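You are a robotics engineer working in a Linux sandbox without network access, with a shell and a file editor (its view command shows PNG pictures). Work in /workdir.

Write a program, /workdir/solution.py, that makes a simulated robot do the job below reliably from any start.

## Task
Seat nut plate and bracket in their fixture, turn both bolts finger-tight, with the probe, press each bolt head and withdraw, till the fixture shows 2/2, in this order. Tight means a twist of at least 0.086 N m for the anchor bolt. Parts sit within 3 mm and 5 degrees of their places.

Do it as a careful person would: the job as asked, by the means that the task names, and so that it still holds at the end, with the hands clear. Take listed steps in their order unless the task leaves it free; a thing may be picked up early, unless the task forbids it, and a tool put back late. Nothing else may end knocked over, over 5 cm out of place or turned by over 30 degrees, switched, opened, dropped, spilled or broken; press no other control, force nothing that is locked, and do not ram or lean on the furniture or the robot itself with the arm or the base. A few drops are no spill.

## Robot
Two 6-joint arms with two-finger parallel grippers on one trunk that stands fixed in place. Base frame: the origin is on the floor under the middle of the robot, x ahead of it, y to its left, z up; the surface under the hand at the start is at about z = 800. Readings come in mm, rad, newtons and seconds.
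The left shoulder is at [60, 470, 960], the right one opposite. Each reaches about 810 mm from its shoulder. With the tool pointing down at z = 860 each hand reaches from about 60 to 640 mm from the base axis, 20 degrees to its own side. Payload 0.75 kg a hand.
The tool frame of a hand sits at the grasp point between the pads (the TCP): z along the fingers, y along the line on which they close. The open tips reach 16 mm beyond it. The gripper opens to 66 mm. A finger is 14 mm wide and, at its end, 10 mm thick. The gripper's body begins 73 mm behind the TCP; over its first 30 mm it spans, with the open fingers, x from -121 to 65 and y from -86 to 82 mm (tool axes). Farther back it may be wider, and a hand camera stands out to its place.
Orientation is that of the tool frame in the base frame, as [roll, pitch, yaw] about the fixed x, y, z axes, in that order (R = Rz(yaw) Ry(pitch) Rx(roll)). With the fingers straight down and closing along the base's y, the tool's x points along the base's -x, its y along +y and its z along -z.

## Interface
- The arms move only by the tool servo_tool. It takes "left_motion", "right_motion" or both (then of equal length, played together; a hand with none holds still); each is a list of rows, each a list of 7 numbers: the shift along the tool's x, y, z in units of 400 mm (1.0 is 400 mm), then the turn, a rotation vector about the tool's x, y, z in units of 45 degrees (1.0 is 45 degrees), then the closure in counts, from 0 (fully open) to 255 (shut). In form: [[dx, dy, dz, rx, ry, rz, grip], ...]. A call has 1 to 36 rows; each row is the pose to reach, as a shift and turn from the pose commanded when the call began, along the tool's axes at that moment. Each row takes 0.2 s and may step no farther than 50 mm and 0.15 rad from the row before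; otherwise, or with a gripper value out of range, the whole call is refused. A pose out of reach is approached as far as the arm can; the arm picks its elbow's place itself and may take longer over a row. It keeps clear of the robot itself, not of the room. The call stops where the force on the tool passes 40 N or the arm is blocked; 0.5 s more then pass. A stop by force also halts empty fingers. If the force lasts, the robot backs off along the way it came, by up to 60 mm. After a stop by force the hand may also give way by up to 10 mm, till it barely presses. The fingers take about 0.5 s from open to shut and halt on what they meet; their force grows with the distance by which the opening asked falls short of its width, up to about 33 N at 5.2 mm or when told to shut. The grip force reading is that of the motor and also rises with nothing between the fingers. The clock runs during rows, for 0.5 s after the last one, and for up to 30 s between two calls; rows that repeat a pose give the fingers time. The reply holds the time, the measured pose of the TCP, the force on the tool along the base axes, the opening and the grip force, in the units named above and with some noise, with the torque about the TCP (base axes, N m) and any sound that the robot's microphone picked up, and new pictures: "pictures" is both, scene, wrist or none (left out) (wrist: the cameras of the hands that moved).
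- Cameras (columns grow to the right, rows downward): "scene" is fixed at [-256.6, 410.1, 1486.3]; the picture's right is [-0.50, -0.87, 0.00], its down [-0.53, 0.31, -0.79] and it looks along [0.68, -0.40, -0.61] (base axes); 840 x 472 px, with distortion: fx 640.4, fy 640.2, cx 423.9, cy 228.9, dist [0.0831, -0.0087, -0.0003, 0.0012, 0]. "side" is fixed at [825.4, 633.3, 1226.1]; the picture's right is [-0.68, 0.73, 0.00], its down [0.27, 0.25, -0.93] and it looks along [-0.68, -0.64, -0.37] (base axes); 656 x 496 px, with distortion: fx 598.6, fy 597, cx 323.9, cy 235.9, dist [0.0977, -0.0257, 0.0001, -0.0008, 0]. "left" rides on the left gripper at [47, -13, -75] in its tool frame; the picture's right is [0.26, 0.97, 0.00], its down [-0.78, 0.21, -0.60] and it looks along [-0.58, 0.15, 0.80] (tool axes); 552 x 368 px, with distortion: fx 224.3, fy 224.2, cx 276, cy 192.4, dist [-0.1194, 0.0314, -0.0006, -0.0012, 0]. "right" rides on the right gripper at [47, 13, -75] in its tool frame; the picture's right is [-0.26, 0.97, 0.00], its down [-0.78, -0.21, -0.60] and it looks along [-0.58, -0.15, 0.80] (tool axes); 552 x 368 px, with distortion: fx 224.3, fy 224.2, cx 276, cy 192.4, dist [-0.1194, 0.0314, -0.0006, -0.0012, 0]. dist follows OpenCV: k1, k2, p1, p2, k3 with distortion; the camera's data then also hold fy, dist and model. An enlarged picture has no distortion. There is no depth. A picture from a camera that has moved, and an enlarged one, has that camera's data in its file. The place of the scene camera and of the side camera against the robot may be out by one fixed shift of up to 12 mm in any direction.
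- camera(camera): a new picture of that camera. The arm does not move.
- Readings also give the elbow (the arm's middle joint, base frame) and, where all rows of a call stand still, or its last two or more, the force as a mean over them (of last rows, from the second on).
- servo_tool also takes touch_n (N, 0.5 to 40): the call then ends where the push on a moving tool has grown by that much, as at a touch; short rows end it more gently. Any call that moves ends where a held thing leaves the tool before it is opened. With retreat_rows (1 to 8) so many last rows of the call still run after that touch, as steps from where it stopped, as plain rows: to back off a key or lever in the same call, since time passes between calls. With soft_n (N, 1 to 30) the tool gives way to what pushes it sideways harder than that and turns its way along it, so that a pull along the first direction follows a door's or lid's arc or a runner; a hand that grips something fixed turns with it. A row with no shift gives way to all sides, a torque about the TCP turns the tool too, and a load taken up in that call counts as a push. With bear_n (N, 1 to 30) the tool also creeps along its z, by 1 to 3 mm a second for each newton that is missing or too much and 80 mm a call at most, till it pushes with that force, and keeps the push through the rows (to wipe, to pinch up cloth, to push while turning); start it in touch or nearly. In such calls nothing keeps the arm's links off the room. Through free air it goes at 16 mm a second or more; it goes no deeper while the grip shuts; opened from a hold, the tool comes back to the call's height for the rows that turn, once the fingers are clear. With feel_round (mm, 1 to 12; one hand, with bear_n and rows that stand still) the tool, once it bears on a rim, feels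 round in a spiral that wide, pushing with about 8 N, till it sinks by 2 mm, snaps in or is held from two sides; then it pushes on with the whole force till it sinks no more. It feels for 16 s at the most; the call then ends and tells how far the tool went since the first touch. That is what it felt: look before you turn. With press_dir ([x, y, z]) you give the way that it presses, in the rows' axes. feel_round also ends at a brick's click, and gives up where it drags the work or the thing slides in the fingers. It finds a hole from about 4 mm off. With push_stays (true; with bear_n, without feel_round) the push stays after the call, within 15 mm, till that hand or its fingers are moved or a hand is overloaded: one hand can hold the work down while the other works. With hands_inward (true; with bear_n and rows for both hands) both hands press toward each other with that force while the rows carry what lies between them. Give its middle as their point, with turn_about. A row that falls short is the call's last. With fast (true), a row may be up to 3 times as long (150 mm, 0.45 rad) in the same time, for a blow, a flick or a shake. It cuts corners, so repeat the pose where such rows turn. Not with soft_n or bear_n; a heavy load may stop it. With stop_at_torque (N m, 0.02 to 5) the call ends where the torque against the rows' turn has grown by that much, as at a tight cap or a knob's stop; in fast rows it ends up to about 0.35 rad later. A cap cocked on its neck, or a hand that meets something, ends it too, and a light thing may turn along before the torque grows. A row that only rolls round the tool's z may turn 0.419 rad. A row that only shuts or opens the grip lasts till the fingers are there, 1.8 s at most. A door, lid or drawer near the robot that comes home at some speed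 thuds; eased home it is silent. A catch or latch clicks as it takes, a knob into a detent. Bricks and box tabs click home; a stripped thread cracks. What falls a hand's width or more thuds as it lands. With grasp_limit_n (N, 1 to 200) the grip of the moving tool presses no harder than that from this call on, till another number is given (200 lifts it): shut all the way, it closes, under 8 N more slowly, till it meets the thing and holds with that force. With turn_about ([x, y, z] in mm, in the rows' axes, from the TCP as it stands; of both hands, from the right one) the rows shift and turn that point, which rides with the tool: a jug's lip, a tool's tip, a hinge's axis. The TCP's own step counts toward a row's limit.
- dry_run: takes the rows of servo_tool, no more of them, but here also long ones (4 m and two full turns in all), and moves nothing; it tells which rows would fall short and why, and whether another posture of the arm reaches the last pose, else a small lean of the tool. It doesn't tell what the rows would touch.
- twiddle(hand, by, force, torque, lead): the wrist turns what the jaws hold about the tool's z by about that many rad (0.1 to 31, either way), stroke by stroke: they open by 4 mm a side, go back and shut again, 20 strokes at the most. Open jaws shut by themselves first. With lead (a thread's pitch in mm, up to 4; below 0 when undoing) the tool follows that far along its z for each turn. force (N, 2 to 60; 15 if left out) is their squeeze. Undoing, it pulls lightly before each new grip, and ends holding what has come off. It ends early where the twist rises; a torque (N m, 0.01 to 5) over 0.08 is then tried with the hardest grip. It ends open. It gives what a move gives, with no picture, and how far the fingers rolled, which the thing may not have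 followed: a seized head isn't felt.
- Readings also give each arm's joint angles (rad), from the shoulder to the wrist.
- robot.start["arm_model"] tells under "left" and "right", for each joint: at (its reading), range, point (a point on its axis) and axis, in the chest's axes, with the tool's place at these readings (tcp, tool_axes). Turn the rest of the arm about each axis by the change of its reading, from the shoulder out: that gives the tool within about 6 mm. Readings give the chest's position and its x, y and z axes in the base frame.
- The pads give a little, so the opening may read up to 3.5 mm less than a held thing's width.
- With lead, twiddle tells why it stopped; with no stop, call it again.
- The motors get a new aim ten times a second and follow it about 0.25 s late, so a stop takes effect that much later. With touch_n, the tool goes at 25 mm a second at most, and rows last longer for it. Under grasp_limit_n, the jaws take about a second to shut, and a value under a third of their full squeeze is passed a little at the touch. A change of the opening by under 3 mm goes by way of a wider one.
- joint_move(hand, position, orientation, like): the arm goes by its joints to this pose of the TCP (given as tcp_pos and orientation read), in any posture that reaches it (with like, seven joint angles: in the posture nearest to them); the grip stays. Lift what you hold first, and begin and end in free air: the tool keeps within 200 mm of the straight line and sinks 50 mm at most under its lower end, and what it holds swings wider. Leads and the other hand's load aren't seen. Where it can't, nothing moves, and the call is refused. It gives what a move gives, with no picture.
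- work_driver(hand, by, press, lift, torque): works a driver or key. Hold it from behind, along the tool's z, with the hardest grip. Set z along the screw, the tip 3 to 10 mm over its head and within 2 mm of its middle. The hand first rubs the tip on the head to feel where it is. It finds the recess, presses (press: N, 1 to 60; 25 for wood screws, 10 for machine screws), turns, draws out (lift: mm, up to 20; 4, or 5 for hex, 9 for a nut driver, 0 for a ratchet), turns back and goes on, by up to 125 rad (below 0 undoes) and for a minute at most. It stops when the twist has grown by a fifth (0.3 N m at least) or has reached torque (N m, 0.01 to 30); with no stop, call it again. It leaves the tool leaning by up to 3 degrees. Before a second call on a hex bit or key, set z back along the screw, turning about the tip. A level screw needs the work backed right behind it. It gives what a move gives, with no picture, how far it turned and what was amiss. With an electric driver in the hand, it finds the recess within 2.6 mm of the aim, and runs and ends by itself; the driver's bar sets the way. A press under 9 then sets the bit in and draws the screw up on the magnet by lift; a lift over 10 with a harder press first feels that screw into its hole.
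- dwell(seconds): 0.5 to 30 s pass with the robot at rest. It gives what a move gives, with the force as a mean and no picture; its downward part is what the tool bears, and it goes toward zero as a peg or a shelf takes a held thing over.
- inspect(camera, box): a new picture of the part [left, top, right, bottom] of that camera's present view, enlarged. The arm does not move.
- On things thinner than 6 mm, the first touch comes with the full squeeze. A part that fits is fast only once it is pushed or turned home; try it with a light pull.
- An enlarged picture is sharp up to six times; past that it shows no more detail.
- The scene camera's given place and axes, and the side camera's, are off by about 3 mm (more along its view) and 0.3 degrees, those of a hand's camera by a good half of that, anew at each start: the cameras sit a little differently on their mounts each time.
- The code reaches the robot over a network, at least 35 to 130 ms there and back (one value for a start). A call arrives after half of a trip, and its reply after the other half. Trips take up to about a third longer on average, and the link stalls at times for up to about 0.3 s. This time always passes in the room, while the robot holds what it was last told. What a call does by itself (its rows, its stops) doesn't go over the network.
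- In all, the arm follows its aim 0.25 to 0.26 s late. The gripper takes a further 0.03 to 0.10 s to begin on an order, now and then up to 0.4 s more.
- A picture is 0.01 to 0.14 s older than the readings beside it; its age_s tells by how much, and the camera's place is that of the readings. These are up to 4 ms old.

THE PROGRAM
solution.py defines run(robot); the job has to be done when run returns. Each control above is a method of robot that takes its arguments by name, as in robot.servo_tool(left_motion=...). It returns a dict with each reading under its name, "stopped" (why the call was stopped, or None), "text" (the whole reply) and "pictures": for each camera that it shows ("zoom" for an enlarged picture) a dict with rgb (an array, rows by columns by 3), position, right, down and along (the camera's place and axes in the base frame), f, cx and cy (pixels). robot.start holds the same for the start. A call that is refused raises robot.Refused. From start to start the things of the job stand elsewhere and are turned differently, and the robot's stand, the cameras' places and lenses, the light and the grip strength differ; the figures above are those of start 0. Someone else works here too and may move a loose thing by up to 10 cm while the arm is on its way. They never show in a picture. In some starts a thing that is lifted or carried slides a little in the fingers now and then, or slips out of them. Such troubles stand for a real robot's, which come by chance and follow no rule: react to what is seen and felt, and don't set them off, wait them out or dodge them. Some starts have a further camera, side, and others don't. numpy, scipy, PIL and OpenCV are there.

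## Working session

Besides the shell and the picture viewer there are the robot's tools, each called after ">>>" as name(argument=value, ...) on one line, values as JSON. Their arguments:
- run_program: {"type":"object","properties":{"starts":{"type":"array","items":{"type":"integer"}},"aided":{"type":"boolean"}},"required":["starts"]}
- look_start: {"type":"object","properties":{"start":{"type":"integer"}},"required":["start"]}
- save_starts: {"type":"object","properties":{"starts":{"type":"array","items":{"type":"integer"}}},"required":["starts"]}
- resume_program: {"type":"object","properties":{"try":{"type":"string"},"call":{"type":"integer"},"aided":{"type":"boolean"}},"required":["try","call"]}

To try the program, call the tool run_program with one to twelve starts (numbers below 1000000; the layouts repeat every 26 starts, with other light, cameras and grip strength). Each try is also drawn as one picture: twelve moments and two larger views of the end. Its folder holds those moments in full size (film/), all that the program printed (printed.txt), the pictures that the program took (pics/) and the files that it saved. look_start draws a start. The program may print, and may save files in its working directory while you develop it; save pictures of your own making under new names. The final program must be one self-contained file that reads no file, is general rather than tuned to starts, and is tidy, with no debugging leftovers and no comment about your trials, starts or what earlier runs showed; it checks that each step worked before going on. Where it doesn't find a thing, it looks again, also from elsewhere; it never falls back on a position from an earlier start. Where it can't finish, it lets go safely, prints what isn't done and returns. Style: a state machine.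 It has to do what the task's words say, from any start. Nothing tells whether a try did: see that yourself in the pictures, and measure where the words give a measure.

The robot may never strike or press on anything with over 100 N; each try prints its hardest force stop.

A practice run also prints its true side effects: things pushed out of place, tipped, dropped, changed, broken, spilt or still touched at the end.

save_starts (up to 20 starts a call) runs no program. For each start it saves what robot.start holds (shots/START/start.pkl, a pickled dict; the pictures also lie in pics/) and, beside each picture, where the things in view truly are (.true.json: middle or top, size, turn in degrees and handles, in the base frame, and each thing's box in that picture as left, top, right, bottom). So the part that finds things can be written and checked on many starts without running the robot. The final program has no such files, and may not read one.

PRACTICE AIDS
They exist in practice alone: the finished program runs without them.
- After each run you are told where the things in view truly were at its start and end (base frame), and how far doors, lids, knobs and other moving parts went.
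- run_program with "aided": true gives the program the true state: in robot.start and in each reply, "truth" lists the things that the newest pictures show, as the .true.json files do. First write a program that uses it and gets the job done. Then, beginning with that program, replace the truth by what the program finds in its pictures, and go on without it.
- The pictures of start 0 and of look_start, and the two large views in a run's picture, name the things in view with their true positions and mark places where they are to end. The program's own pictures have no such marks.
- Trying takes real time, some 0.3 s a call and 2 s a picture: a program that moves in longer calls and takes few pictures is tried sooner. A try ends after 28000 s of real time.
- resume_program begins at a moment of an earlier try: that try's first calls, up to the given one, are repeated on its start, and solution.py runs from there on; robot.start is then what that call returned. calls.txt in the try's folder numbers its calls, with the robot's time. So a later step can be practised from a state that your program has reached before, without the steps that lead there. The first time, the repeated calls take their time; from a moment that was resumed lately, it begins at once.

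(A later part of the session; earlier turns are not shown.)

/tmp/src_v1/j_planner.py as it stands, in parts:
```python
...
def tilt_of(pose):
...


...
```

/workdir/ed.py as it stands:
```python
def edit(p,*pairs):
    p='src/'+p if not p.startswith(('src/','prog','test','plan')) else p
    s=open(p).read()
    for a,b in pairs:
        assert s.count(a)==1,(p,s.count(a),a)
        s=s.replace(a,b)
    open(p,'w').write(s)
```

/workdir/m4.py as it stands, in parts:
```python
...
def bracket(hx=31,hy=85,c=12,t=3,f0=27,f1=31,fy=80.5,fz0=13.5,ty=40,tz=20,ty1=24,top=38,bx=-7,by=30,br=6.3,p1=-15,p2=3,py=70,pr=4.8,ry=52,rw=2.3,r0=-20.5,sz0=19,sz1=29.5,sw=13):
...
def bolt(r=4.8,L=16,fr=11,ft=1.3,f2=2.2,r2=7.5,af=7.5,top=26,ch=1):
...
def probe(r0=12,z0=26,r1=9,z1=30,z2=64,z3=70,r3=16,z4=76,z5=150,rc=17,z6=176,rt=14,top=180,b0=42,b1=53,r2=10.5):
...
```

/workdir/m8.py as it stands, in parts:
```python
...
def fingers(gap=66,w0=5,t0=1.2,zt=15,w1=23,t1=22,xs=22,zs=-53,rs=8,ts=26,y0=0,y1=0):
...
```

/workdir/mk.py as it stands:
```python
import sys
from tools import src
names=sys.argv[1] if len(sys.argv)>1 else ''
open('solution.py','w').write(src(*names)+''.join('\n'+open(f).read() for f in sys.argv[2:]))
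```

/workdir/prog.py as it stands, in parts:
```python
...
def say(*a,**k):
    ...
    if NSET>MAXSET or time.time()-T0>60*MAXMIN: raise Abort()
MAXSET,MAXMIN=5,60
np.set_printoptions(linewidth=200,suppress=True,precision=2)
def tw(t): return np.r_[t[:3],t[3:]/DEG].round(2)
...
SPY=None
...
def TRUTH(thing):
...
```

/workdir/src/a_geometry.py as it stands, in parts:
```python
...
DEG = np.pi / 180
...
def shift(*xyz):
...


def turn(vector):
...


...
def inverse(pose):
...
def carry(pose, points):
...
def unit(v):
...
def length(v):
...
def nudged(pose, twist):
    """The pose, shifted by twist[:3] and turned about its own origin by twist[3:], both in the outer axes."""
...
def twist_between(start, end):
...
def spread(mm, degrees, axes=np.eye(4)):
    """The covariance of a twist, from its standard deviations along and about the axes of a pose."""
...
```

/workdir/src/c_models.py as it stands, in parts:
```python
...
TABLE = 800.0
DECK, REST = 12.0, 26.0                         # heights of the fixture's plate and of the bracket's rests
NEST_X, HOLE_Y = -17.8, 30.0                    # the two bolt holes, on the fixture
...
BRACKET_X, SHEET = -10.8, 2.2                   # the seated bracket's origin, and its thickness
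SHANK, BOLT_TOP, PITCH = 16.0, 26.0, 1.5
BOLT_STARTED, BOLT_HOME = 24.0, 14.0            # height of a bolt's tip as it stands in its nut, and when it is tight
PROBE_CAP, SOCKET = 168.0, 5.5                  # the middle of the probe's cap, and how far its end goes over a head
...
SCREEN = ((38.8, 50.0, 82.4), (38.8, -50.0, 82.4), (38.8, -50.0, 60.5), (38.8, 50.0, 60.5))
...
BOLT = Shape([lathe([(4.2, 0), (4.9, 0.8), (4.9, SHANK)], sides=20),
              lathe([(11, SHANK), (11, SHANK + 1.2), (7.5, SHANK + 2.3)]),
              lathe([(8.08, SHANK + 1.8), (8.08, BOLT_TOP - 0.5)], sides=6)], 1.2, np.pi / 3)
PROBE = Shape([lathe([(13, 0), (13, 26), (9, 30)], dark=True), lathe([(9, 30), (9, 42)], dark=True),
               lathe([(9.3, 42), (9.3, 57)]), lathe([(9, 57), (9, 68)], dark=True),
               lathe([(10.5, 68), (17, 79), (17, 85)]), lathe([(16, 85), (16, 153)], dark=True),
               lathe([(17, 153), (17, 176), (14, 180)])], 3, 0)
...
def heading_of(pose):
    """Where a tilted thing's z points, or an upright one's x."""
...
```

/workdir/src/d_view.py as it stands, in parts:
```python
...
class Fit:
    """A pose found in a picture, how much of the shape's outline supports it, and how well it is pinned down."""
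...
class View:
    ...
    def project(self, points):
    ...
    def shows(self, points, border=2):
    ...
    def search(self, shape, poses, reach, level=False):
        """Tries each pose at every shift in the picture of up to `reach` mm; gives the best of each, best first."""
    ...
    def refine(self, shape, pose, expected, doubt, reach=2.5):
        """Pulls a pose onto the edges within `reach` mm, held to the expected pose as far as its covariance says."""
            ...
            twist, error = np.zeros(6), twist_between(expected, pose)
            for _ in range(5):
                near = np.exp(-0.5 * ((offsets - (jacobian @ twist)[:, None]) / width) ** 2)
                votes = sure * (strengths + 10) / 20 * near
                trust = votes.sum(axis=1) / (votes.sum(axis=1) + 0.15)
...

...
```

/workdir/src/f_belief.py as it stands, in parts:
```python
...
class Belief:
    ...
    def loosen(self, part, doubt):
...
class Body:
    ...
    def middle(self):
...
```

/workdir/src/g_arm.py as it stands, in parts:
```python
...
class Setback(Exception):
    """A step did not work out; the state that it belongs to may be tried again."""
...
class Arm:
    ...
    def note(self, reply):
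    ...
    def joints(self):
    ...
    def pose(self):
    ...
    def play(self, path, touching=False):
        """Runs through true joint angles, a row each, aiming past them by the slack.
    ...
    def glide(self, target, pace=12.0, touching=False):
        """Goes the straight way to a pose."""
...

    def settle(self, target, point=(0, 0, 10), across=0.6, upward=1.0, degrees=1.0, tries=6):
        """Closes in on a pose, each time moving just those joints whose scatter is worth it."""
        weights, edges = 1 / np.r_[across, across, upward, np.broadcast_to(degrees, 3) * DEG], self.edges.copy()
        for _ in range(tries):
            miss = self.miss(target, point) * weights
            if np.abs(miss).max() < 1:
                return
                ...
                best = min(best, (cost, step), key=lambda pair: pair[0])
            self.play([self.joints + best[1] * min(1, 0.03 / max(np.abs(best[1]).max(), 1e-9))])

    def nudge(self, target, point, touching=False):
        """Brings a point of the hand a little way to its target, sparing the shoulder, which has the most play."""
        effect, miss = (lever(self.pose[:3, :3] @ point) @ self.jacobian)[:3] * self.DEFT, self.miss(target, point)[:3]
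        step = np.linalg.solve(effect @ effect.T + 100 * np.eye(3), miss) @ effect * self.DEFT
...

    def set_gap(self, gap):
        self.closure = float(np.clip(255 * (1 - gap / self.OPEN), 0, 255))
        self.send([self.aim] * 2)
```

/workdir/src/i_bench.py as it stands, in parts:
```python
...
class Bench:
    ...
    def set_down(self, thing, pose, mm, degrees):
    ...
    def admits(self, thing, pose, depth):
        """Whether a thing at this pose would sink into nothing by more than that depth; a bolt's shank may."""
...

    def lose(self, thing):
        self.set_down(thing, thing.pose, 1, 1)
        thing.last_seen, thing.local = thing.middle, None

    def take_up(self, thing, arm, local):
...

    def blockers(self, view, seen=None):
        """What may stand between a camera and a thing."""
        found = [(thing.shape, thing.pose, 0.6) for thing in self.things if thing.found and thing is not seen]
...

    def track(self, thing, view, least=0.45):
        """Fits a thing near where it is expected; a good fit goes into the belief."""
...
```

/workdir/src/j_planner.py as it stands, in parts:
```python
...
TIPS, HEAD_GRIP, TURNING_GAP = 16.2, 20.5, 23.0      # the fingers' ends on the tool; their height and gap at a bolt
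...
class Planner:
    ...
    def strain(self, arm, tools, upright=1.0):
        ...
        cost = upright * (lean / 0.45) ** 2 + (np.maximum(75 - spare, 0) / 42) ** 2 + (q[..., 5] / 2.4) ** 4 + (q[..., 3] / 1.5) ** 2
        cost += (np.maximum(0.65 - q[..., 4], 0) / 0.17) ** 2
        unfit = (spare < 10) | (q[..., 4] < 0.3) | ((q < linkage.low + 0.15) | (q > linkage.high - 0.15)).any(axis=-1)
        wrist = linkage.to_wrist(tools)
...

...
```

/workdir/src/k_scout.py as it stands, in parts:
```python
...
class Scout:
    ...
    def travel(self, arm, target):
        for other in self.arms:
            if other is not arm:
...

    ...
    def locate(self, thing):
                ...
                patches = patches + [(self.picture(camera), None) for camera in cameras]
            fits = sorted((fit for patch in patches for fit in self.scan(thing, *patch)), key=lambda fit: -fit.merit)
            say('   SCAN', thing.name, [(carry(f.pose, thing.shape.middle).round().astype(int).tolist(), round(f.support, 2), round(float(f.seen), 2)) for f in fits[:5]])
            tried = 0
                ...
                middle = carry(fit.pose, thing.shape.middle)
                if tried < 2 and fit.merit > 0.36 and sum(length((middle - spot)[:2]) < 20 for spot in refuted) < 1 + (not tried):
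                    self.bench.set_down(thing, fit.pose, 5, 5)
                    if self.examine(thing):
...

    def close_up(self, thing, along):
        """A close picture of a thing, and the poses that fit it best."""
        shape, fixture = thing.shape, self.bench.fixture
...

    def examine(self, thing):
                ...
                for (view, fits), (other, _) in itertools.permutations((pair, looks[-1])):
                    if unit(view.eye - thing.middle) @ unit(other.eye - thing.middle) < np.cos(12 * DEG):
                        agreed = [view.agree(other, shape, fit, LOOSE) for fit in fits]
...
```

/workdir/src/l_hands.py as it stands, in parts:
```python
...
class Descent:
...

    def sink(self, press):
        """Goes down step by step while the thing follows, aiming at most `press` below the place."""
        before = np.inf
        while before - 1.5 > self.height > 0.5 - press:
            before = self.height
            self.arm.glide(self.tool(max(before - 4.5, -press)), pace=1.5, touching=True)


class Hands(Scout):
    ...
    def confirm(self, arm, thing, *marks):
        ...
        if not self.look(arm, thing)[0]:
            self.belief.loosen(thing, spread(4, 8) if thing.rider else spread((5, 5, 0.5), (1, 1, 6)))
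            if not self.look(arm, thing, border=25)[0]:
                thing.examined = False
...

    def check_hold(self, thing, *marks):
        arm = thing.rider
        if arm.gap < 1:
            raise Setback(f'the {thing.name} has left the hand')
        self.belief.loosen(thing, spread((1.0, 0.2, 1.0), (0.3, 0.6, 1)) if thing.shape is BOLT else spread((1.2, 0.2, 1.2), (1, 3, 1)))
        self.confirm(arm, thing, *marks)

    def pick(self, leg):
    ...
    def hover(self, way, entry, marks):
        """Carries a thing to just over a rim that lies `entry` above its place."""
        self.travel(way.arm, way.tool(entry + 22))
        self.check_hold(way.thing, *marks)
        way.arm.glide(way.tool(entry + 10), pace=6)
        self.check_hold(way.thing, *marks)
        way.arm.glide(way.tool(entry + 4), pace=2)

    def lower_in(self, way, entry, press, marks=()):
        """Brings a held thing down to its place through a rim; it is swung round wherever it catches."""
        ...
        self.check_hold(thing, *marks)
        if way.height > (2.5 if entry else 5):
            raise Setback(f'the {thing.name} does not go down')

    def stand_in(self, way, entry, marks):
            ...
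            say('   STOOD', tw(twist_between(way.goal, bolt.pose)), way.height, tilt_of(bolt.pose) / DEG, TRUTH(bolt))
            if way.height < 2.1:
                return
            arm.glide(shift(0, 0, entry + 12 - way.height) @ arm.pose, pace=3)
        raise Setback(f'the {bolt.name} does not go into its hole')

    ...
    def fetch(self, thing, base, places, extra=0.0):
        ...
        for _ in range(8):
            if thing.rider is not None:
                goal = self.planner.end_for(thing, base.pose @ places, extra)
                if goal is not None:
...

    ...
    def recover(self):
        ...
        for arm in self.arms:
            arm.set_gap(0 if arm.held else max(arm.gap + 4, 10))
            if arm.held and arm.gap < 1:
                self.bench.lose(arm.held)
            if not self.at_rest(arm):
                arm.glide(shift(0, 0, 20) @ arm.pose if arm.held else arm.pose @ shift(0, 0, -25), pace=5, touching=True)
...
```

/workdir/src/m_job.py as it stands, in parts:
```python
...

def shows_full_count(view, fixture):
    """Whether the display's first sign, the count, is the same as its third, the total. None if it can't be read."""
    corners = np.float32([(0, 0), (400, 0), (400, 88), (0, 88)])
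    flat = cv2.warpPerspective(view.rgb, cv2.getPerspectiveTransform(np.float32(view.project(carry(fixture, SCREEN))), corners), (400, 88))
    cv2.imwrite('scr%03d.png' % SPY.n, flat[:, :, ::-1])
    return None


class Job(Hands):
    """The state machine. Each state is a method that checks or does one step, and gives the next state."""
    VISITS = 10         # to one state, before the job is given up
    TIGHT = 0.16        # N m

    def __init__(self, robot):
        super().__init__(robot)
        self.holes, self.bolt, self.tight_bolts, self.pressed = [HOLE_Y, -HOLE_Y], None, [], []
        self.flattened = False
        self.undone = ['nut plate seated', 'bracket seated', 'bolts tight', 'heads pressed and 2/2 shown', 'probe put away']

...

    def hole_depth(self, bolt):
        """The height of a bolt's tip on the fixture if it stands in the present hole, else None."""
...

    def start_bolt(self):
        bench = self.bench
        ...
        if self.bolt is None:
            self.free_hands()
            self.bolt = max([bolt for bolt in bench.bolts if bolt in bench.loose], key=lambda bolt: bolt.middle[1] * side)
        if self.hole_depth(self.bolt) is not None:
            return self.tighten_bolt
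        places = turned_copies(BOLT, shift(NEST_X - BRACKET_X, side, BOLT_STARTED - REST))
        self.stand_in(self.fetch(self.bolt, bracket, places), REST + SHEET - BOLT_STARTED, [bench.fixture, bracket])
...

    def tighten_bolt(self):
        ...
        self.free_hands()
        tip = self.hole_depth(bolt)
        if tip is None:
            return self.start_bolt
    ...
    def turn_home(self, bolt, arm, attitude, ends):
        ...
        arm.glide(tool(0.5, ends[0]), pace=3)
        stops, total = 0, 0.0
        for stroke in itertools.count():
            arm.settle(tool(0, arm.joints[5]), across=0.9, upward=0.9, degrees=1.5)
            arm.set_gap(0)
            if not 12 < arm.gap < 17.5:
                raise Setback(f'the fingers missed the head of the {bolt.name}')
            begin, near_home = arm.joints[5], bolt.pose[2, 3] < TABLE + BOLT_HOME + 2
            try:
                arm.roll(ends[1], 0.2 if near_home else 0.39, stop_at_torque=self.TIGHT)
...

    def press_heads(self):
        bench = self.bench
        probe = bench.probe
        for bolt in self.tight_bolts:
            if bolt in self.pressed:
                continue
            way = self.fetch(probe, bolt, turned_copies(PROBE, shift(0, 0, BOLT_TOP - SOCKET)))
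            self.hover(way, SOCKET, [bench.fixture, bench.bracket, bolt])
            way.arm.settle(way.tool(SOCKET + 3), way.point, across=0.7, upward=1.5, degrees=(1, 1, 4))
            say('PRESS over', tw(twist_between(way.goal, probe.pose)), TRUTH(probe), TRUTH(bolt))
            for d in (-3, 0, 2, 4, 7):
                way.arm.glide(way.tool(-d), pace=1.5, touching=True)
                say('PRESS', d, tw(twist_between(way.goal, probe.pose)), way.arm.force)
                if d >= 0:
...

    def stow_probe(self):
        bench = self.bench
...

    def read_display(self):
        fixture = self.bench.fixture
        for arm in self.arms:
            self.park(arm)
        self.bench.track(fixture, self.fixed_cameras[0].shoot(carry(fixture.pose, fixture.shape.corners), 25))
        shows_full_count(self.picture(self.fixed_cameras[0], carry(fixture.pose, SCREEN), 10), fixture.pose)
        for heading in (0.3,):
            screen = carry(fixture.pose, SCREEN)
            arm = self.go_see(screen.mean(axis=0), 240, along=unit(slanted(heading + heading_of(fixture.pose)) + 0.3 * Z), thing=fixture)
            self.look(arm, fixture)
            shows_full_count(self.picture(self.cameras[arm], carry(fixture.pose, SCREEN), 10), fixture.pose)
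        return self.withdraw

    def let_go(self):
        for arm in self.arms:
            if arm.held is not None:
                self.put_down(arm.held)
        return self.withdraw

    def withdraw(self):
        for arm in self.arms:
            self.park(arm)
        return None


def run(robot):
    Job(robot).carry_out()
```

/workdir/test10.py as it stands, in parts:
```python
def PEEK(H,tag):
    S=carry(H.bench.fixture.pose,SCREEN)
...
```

```bash
cd /workdir && cp -r src src_035 && cat > /tmp/e1.py <<'EOF'
from ed import edit
edit('g_arm.py',
('''        """Closes in on a pose, each time moving just those joints whose scatter is worth it."""
''','''        """Closes in on a pose, each time moving just those joints whose scatter is worth it; what is left is nudged."""
'''),
('''degrees=1.0, tries=6):''','''degrees=1.0):'''),
('''        for _ in range(tries):
            miss = self.miss(target, point) * weights
''','''        for _ in range(5):
            miss = self.miss(target, point) * weights
'''),
('''            self.play([self.joints + best[1] * min(1, 0.03 / max(np.abs(best[1]).max(), 1e-9))])
''','''            self.play([self.joints + best[1] * min(1, 0.03 / max(np.abs(best[1]).max(), 1e-9))])
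        for _ in range(4):
            if np.abs(self.miss(target, point) * weights)[:3].max() > 1.3:
                self.nudge(target, point)
'''))
edit('i_bench.py',
('''    def lose(self, thing):
''','''    def let_fall(self, thing):
        """Takes a thing that has left a hand to lie straight below, on whatever is there."""
        self.set_down(thing, thing.pose, 5, 5)
        while thing.middle[2] > TABLE and self.admits(thing, shift(0, 0, -3) @ thing.pose, 1):
            thing.local = shift(0, 0, -3) @ thing.pose

    def lose(self, thing):
'''),
('''    def blockers(self, view, seen=None):
''','''    def note_swing(self, thing, view):
        """Takes it in if a picture shows that a held thing has swung about the line between the pads."""
        shape, believed, pads = thing.shape, thing.pose, thing.rider.pose @ shift(0, 0, 13)
        widest, spins = (56 * DEG, np.arange(4) * 15 * DEG) if shape is BOLT else (21 * DEG, (0,))
        poses = [pads @ turn(Y * swing) @ inverse(pads) @ believed @ turn(Z * spin)
                 for swing in np.linspace(-widest, widest, 15) for spin in spins]
        fits = [view.refine(shape, fit.pose, fit.pose, spread((1.5, 0.7, 1.5), (2, 4, 4), pads), 1.5)
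                for fit in view.search(shape, poses, 5)[:4]]
        best = max(fits, key=lambda fit: fit.support, default=Fit(believed))
        unswung = view.locate(shape, believed, spread(1.0, (1, 1, 10 if shape is BOLT else 1), believed))
        swung = best.pose[:3, 2] @ believed[:3, 2] < np.cos(7 * DEG) or length((best.pose - believed)[:3, 3]) > 4
        say('   SWING', thing.name, '%.2f -> %.2f' % (unswung.support, best.support), tw(twist_between(believed, best.pose)))
        if swung and best.support > max(0.56, unswung.support + 0.06):
            say('   SWUNG')
            self.take_up(thing, thing.rider, inverse(thing.rider.pose) @ best.pose)

    def blockers(self, view, seen=None):
'''))
edit('j_planner.py',
('''        cost += (np.maximum(0.65 - q[..., 4], 0) / 0.17) ** 2
''','''        cost += (np.maximum(0.65 - q[..., 4], 0) / 0.17) ** 2 + (np.maximum(30 - spare, 0) / 6) ** 2
'''))
edit('k_scout.py',
('''            fits = sorted((fit for patch in patches for fit in self.scan(thing, *patch)), key=lambda fit: -fit.merit)
''','''            fits = []
            for patch in patches:
                fresh = [fit for fit in self.scan(thing, *patch)
                         if sum(length((carry(fit.pose, thing.shape.middle) - spot)[:2]) < 20 for spot in refuted) < 2]
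                fits = sorted(fits + fresh, key=lambda fit: -fit.merit)
                if fits and fits[0].merit > 0.69 and not refuted:
                    break
'''),
('''                if tried < 2 and fit.merit > 0.36 and sum(length((middle - spot)[:2]) < 20 for spot in refuted) < 1 + (not tried):
''','''                if tried < 2 and fit.merit > 0.36 and not (tried and any(length((middle - spot)[:2]) < 20 for spot in refuted)):
'''),
('''        for other in ''','''        for other in ''') if False else ('''    def close_up(self, thing, along):
''','''    def sight_upright(self, bolt, foot):
        """Follows a bolt that is expected to stand at a place on the fixture from three sides; tells whether it does."""
        bench, before = self.bench, bolt.local
        bench.set_down(bolt, shift(foot), (1.5, 1.5, 3), (1, 1, 20))
        for along in (-Z, slanted(0.9), slanted(-0.9)):
            arm = self.go_see(bolt.middle, 170, along=along, thing=bolt)
            self.look(arm, bench.fixture, bench.bracket)
            bolt.examined = self.bench.track(bolt, self.picture(self.cameras[arm], bolt.middle, 35), least=0.5)
            if not bolt.examined:
                bolt.local = before
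                break
        return bolt.examined

    def close_up(self, thing, along):
'''),
('''np.cos(12 * DEG):''','''np.cos(17 * DEG):'''))
edit('l_hands.py',
('''    def sink(self, press):
        """Goes down step by step while the thing follows, aiming at most `press` below the place."""
        before = np.inf
        while before - 1.5 > self.height > 0.5 - press:
            before = self.height
            self.arm.glide(self.tool(max(before - 4.5, -press)), pace=1.5, touching=True)
''','''    def sink(self, press):
        """Goes down step by step while the thing follows, aiming at most `press` below the place."""
        before = np.inf
        while before - 1.5 > self.height > 0.5 - press:
            before = self.height
            self.arm.glide(self.tool(max(before - (4.5 if before < 14 else 12), -press)), pace=1.5, touching=True)
'''),
('''            self.belief.loosen(thing, spread(4, 8) if thing.rider else spread((5, 5, 0.5), (1, 1, 6)))
''','''            self.belief.loosen(thing, spread((5, 5, 0.5), (1, 1, 6)))
'''),
('''        arm = thing.rider
        if arm.gap < 1:
            raise Setback(f'the {thing.name} has left the hand')
        self.belief.loosen(thing, spread((1.0, 0.2, 1.0), (0.3, 0.6, 1)) if thing.shape is BOLT else spread((1.2, 0.2, 1.2), (1, 3, 1)))
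        self.confirm(arm, thing, *marks)
''','''        """Follows a held thing as it slides or swings in the fingers. One that no longer shows is marked as unknown."""
        arm, bench = thing.rider, self.bench
        if arm.gap < 1:
            raise Setback(f'the {thing.name} has left the hand')
        if marks:
            self.look(arm, *marks)
        for border in (14, 30):
            self.belief.loosen(thing, spread((1.0, 0.2, 1.0), (0.3, 0.6, 1)) if thing.shape is BOLT else spread((1.2, 0.2, 1.2), (1, 3, 1)))
            view = self.picture(self.cameras[arm], carry(thing.pose, thing.shape.corners), border, thing)
            bench.note_swing(thing, view)
            if bench.track(thing, view):
                return
        if thing.examined:
            thing.examined = False
            raise Setback(f'the {thing.name} does not show between the fingers')
'''),
('''        if way.height > (2.5 if entry else 5):
''','''        if way.height > (2.5 if entry else 5 if thing.examined else 20):
'''),
('''            if way.height < 2.1:
                return
''','''            if way.height < 3.3:
                return
            if tilt_of(bolt.pose) > 9 * DEG:
                arm.glide(shift(0, 0, 25) @ arm.pose, pace=3)
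                raise Setback(f'the {bolt.name} has tipped in the fingers')
'''),
('''        self.travel(way.arm, way.tool(entry + 22))
        self.check_hold(way.thing, *marks)
        way.arm.glide(way.tool(entry + 10), pace=6)
        self.check_hold(way.thing, *marks)
''','''        self.travel(way.arm, way.tool(entry + 22))
        for height in (entry + 10, entry + 4):
            self.check_hold(way.thing, *marks)
            if length(twist_between(way.planned, way.tool(0))[3:]) > 12 * DEG and way.thing.examined:
                raise Setback(f'the {way.thing.name} has swung in the fingers')
            way.arm.glide(way.tool(height), pace=6 if height > entry + 5 else 2)
'''),
('''        way.arm.glide(way.tool(entry + 4), pace=2)

''','''
'''),
('''            if thing.rider is not None:
                goal = self.planner.end_for''','''            if thing.rider is not None and thing.examined:
                goal = self.planner.end_for'''),
('''                self.bench.lose(arm.held)
''','''                self.bench.let_fall(arm.held)
'''),
('''            arm.set_gap(0 if arm.held else max(arm.gap + 4, 10))
''','''            arm.set_gap(0 if arm.held else np.clip(arm.gap + 4, 10, arm.OPEN))
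'''))
EOF
python /tmp/e1.py; grep -n "def recover" -A16 src/l_hands.py
```

```text
210:    def recover(self):
211-        """After a setback: notes what has left a hand, and takes the hands clear of the work."""
212-        for arm in self.arms:
213-            arm.set_gap(0 if arm.held else np.clip(arm.gap + 4, 10, arm.OPEN))
214-            if arm.held and arm.gap < 1:
215-                self.bench.let_fall(arm.held)
216-            if not self.at_rest(arm):
217-                arm.glide(shift(0, 0, 20) @ arm.pose if arm.held else arm.pose @ shift(0, 0, -25), pace=5, touching=True)
218-                with contextlib.suppress(self.robot.Refused):
219-                    arm.start_afresh()
220-                self.rise(arm)
```

```bash
cd /workdir && cat > /tmp/e2.py <<'EOF'
from ed import edit
import re
s=open('src/m_job.py').read()
a=s.index('def shows_full_count'); b=s.index('class Job')
s=s[:a]+'''def shows_full_count(view, fixture):
    """Whether the display's first sign, the count, is the same as its third, the total. None if it can't be read."""
    corners = np.float32([(0, 0), (400, 0), (400, 88), (0, 88)])
    warp = cv2.getPerspectiveTransform(np.float32(view.project(carry(fixture, SCREEN))), corners)
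    green = cv2.warpPerspective(view.rgb, warp, (400, 88))[:, :, 1]
    cv2.imwrite('scr%03d.png' % SPY.n, green)
    if not view.shows(carry(fixture @ shift(-2, 0, 0), SCREEN)).all() or np.median(green) > 70 or green.max() < 130:
        return None
    count, total = green[8:80, 40:96], green[4:84, 114:186]
    say('READ', (count > 110).mean(), cv2.matchTemplate(total, count, cv2.TM_CCOEFF_NORMED).max())
    return (count > 110).mean() > 0.15 and cv2.matchTemplate(total, count, cv2.TM_CCOEFF_NORMED).max() > 0.85


'''+s[b:]
a=s.index('    def hole_depth'); b=s.index('    def start_bolt')
s=s[:a]+'''    def hole_depth(self, bolt, expected):
        """The height of a bolt's tip on the fixture if it stands in the present hole, else None."""
        if bolt.rider is not None:
            return None
        bench = self.bench
        foot = carry(bench.bracket.pose, (NEST_X - BRACKET_X, self.holes[0], expected - REST))
        if not bolt.examined and length((bolt.middle if bolt.found else bolt.last_seen) - foot) < 40:
            self.sight_upright(bolt, foot)
        self.locate(bolt)
        top = carry(bolt.pose, (0, 0, BOLT_TOP)) - carry(bench.bracket.pose, (NEST_X - BRACKET_X, self.holes[0], -REST))
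        say('HOLE', bolt.name, top - (0, 0, BOLT_TOP), tilt_of(bolt.pose) / DEG, TRUTH(bolt))
        if length(top[:2]) < 4.5 and tilt_of(bolt.pose) < 20 * DEG and top[2] - BOLT_TOP < BOLT_STARTED + 2.8:
            return top[2] - BOLT_TOP

'''+s[b:]
a=s.index('    def press_heads'); b=s.index('    def stow_probe')
s=s[:a]+'''    def press_heads(self):
        bench = self.bench
        for bolt in self.tight_bolts:
            if bolt not in self.pressed:
                way = self.fetch(bench.probe, bolt, turned_copies(PROBE, shift(0, 0, BOLT_TOP - SOCKET)))
                self.lower_in(way, SOCKET, 3 + self.rounds, [bench.fixture, bench.bracket])
                way.arm.wait(1.0)
                say('PRESS', tw(twist_between(way.goal, bench.probe.pose)), TRUTH(bench.probe), TRUTH(bolt))
                way.arm.glide(shift(0, 0, 30 - way.height) @ way.arm.pose, pace=4)
                self.pressed.append(bolt)
        return self.stow_probe

'''+s[b:]
a=s.index('    def read_display'); b=s.index('    def let_go')
s=s[:a]+'''    def read_display(self):
        """Goes on if the count is full. If not, the heads are pressed again, every second time after more tightening."""
        fixture = self.bench.fixture
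        for heading in (0.3, -0.3, 0.6, -0.6):
            screen = carry(fixture.pose, SCREEN)
            arm = self.go_see(screen.mean(axis=0), 240, along=unit(slanted(heading + heading_of(fixture.pose)) + 0.3 * Z), thing=fixture)
            self.look(arm, fixture)
            full = shows_full_count(self.picture(self.cameras[arm], carry(fixture.pose, SCREEN), 10, fixture), fixture.pose)
            if full:
                self.done('heads pressed and 2/2 shown')
                return self.withdraw
            if full is not None and heading < 0:
                break
        self.pressed, self.rounds = [], self.rounds + 1
        if self.rounds == self.ROUNDS:
            return self.withdraw
        self.undone.append('probe put away')
        return self.press_heads if self.rounds % 2 else self.tighten_again

    def tighten_again(self):
        for bolt in self.tight_bolts:
            cost, arm, attitude, ends = self.planner.turning(bolt)
            if arm is not None:
                self.turn_home(bolt, arm, attitude, ends)
        return self.press_heads

'''+s[b:]
open('src/m_job.py','w').write(s)
edit('m_job.py',
('''    TIGHT = 0.16        # N m
''','''    ROUNDS = 4          # of pressing both heads
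    TIGHT = 0.16        # N m
'''),
('''        self.flattened = False
        self.undone''','''        self.flattened, self.rounds = False, 0
        self.undone'''),
('''        if self.hole_depth(self.bolt) is not None:''','''        if self.hole_depth(self.bolt, BOLT_STARTED) is not None:'''),
('''        self.free_hands()
        tip = self.hole_depth(bolt)
        if tip is None:
            return self.start_bolt
''','''        tip = self.hole_depth(bolt, np.clip(bolt.pose[2, 3] - TABLE, BOLT_HOME, BOLT_STARTED) if bolt.found else BOLT_HOME + 5)
        if tip is None:
            return self.start_bolt
        self.free_hands()
'''),
('''        tip = self.hole_depth(bolt)
        if tip is None or tip > BOLT_HOME + 2.5:''','''        tip = self.hole_depth(bolt, BOLT_HOME)
        if tip is None or tip > BOLT_HOME + 3.5:'''),
('''        stops, total = 0, 0.0
        for stroke in itertools.count():
            arm.settle(tool(0, arm.joints[5]), across=0.9, upward=0.9, degrees=1.5)
            arm.set_gap(0)
            if not 12 < arm.gap < 17.5:
                raise Setback(f'the fingers missed the head of the {bolt.name}')
''','''        stops, total = 0, 0.0
        for stroke in itertools.count():
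            arm.settle(tool(0, arm.joints[5]), across=0.9, upward=0.9, degrees=1.5)
            arm.set_gap(0)
            if not 12 < arm.gap < 17.5:
                arm.set_gap(TURNING_GAP)
                raise Setback(f'the fingers missed the head of the {bolt.name}')
'''))
edit('g_arm.py',
('''    def set_gap(self, gap):
''','''    def wait(self, seconds):
        self.note(self.robot.dwell(seconds=seconds))

    def set_gap(self, gap):
'''))
p=open('prog.py').read()
p=p[:p.index('def PEEK')]
open('prog.py','w').write(p)
EOF
python /tmp/e2.py; python - <<'EOF'
import cv2,glob,numpy as np
for f in sorted(glob.glob('/workdir/runs/035_start*/scr*.png')):
    g=cv2.imread(f)[:,:,1]; c,t=g[8:80,40:96],g[4:84,114:186]
    print(f[-20:],np.median(g),g.max(),(c>110).mean().round(2),cv2.matchTemplate(t,c,cv2.TM_CCOEFF_NORMED).max().round(2),'vs O',cv2.matchTemplate(cv2.resize(g[4:84,190:305],None,fx=.68,fy=1),c,cv2.TM_CCOEFF_NORMED).max().round(2))
EOF
```

```text
5_start10/scr549.png 169.0 182 1.0 0.46 vs O 0.47
5_start10/scr552.png 30.0 255 0.54 1.0 vs O 0.33
5_start16/scr632.png 188.0 200 1.0 0.18 vs O 0.17
5_start16/scr635.png 37.0 255 0.48 0.99 vs O 0.35
5_start17/scr682.png 184.0 190 1.0 0.14 vs O 0.24
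5_start17/scr685.png 37.0 255 0.5 0.99 vs O 0.35
35_start2/scr557.png 203.0 223 1.0 0.06 vs O 0.28
35_start2/scr560.png 40.0 255 0.49 0.99 vs O 0.35
35_start6/scr573.png 181.0 185 1.0 0.31 vs O 0.46
35_start6/scr576.png 30.0 251 0.5 0.97 vs O 0.36Traceback (most recent call last):
  File "/tmp/e2.py", line 121, in <module>
    p=p[:p.index('def PEEK')]
         ~~~~~~~^^^^^^^^^^^^
ValueError: substring not found
```

```bash
cd /workdir && echo "def test(robot): Job(robot).carry_out(); say('END',SPY.n)" > test10.py && python - <<'EOF'
from ed import edit
edit('m_job.py',('''    if not view.shows(carry(fixture @ shift(-2, 0, 0), SCREEN)).all() or np.median(green) > 70 or green.max() < 130:
''','''    if not view.shows(carry(fixture, SCREEN)).all() or np.percentile(green, 25) > 70 or green.max() < 130:
'''))
p=open('prog.py').read().replace('MAXSET,MAXMIN=5,60','MAXSET,MAXMIN=6,85')
open('prog.py','w').write(p)
EOF
python mk.py abcdefghijklm prog.py test10.py && python -m pyflakes solution.py 2>&1 | head; python -c "import solution" ; rm -f log.txt; cat sm.py; df -h /workdir | tail -1; du -sh runs
```

```text
python3.13: No module named pyflakes
import sys,re,glob
run=sys.argv[1]
for d in sorted(glob.glob(f'runs/{run}_start*'),key=lambda d:int(d.split('start')[1])):
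    L=open(d+'/log.txt').read().split('\n'); out=[]
    for l in L:
        w=l.split()
        if l.startswith('STATE'): out.append({'survey':'V','seat_plate':'N','seat_bracket':'B','start_bolt':'b','tighten_bolt':'T','press_heads':'P','stow_probe':'S','read_display':'R','withdraw':'W'}.get(w[1],w[1])); last=w[2:4]
        elif l.startswith('SETBACK'): out.append('['+l[8:70].replace('the ','')+']')
        elif l.startswith('LEG') and 'interim' in l: out.append('~'+w[1][0])
        elif 'OVER' in w: out.append('o')
        elif 'NONE' in w: out.append('!')
        elif l.startswith('Traceback'): out.append('EXC')
    print(d.split('start')[1],''.join(out),last)
/dev/vda        252G  2.7G   79G   4% /
1.1G	runs
```

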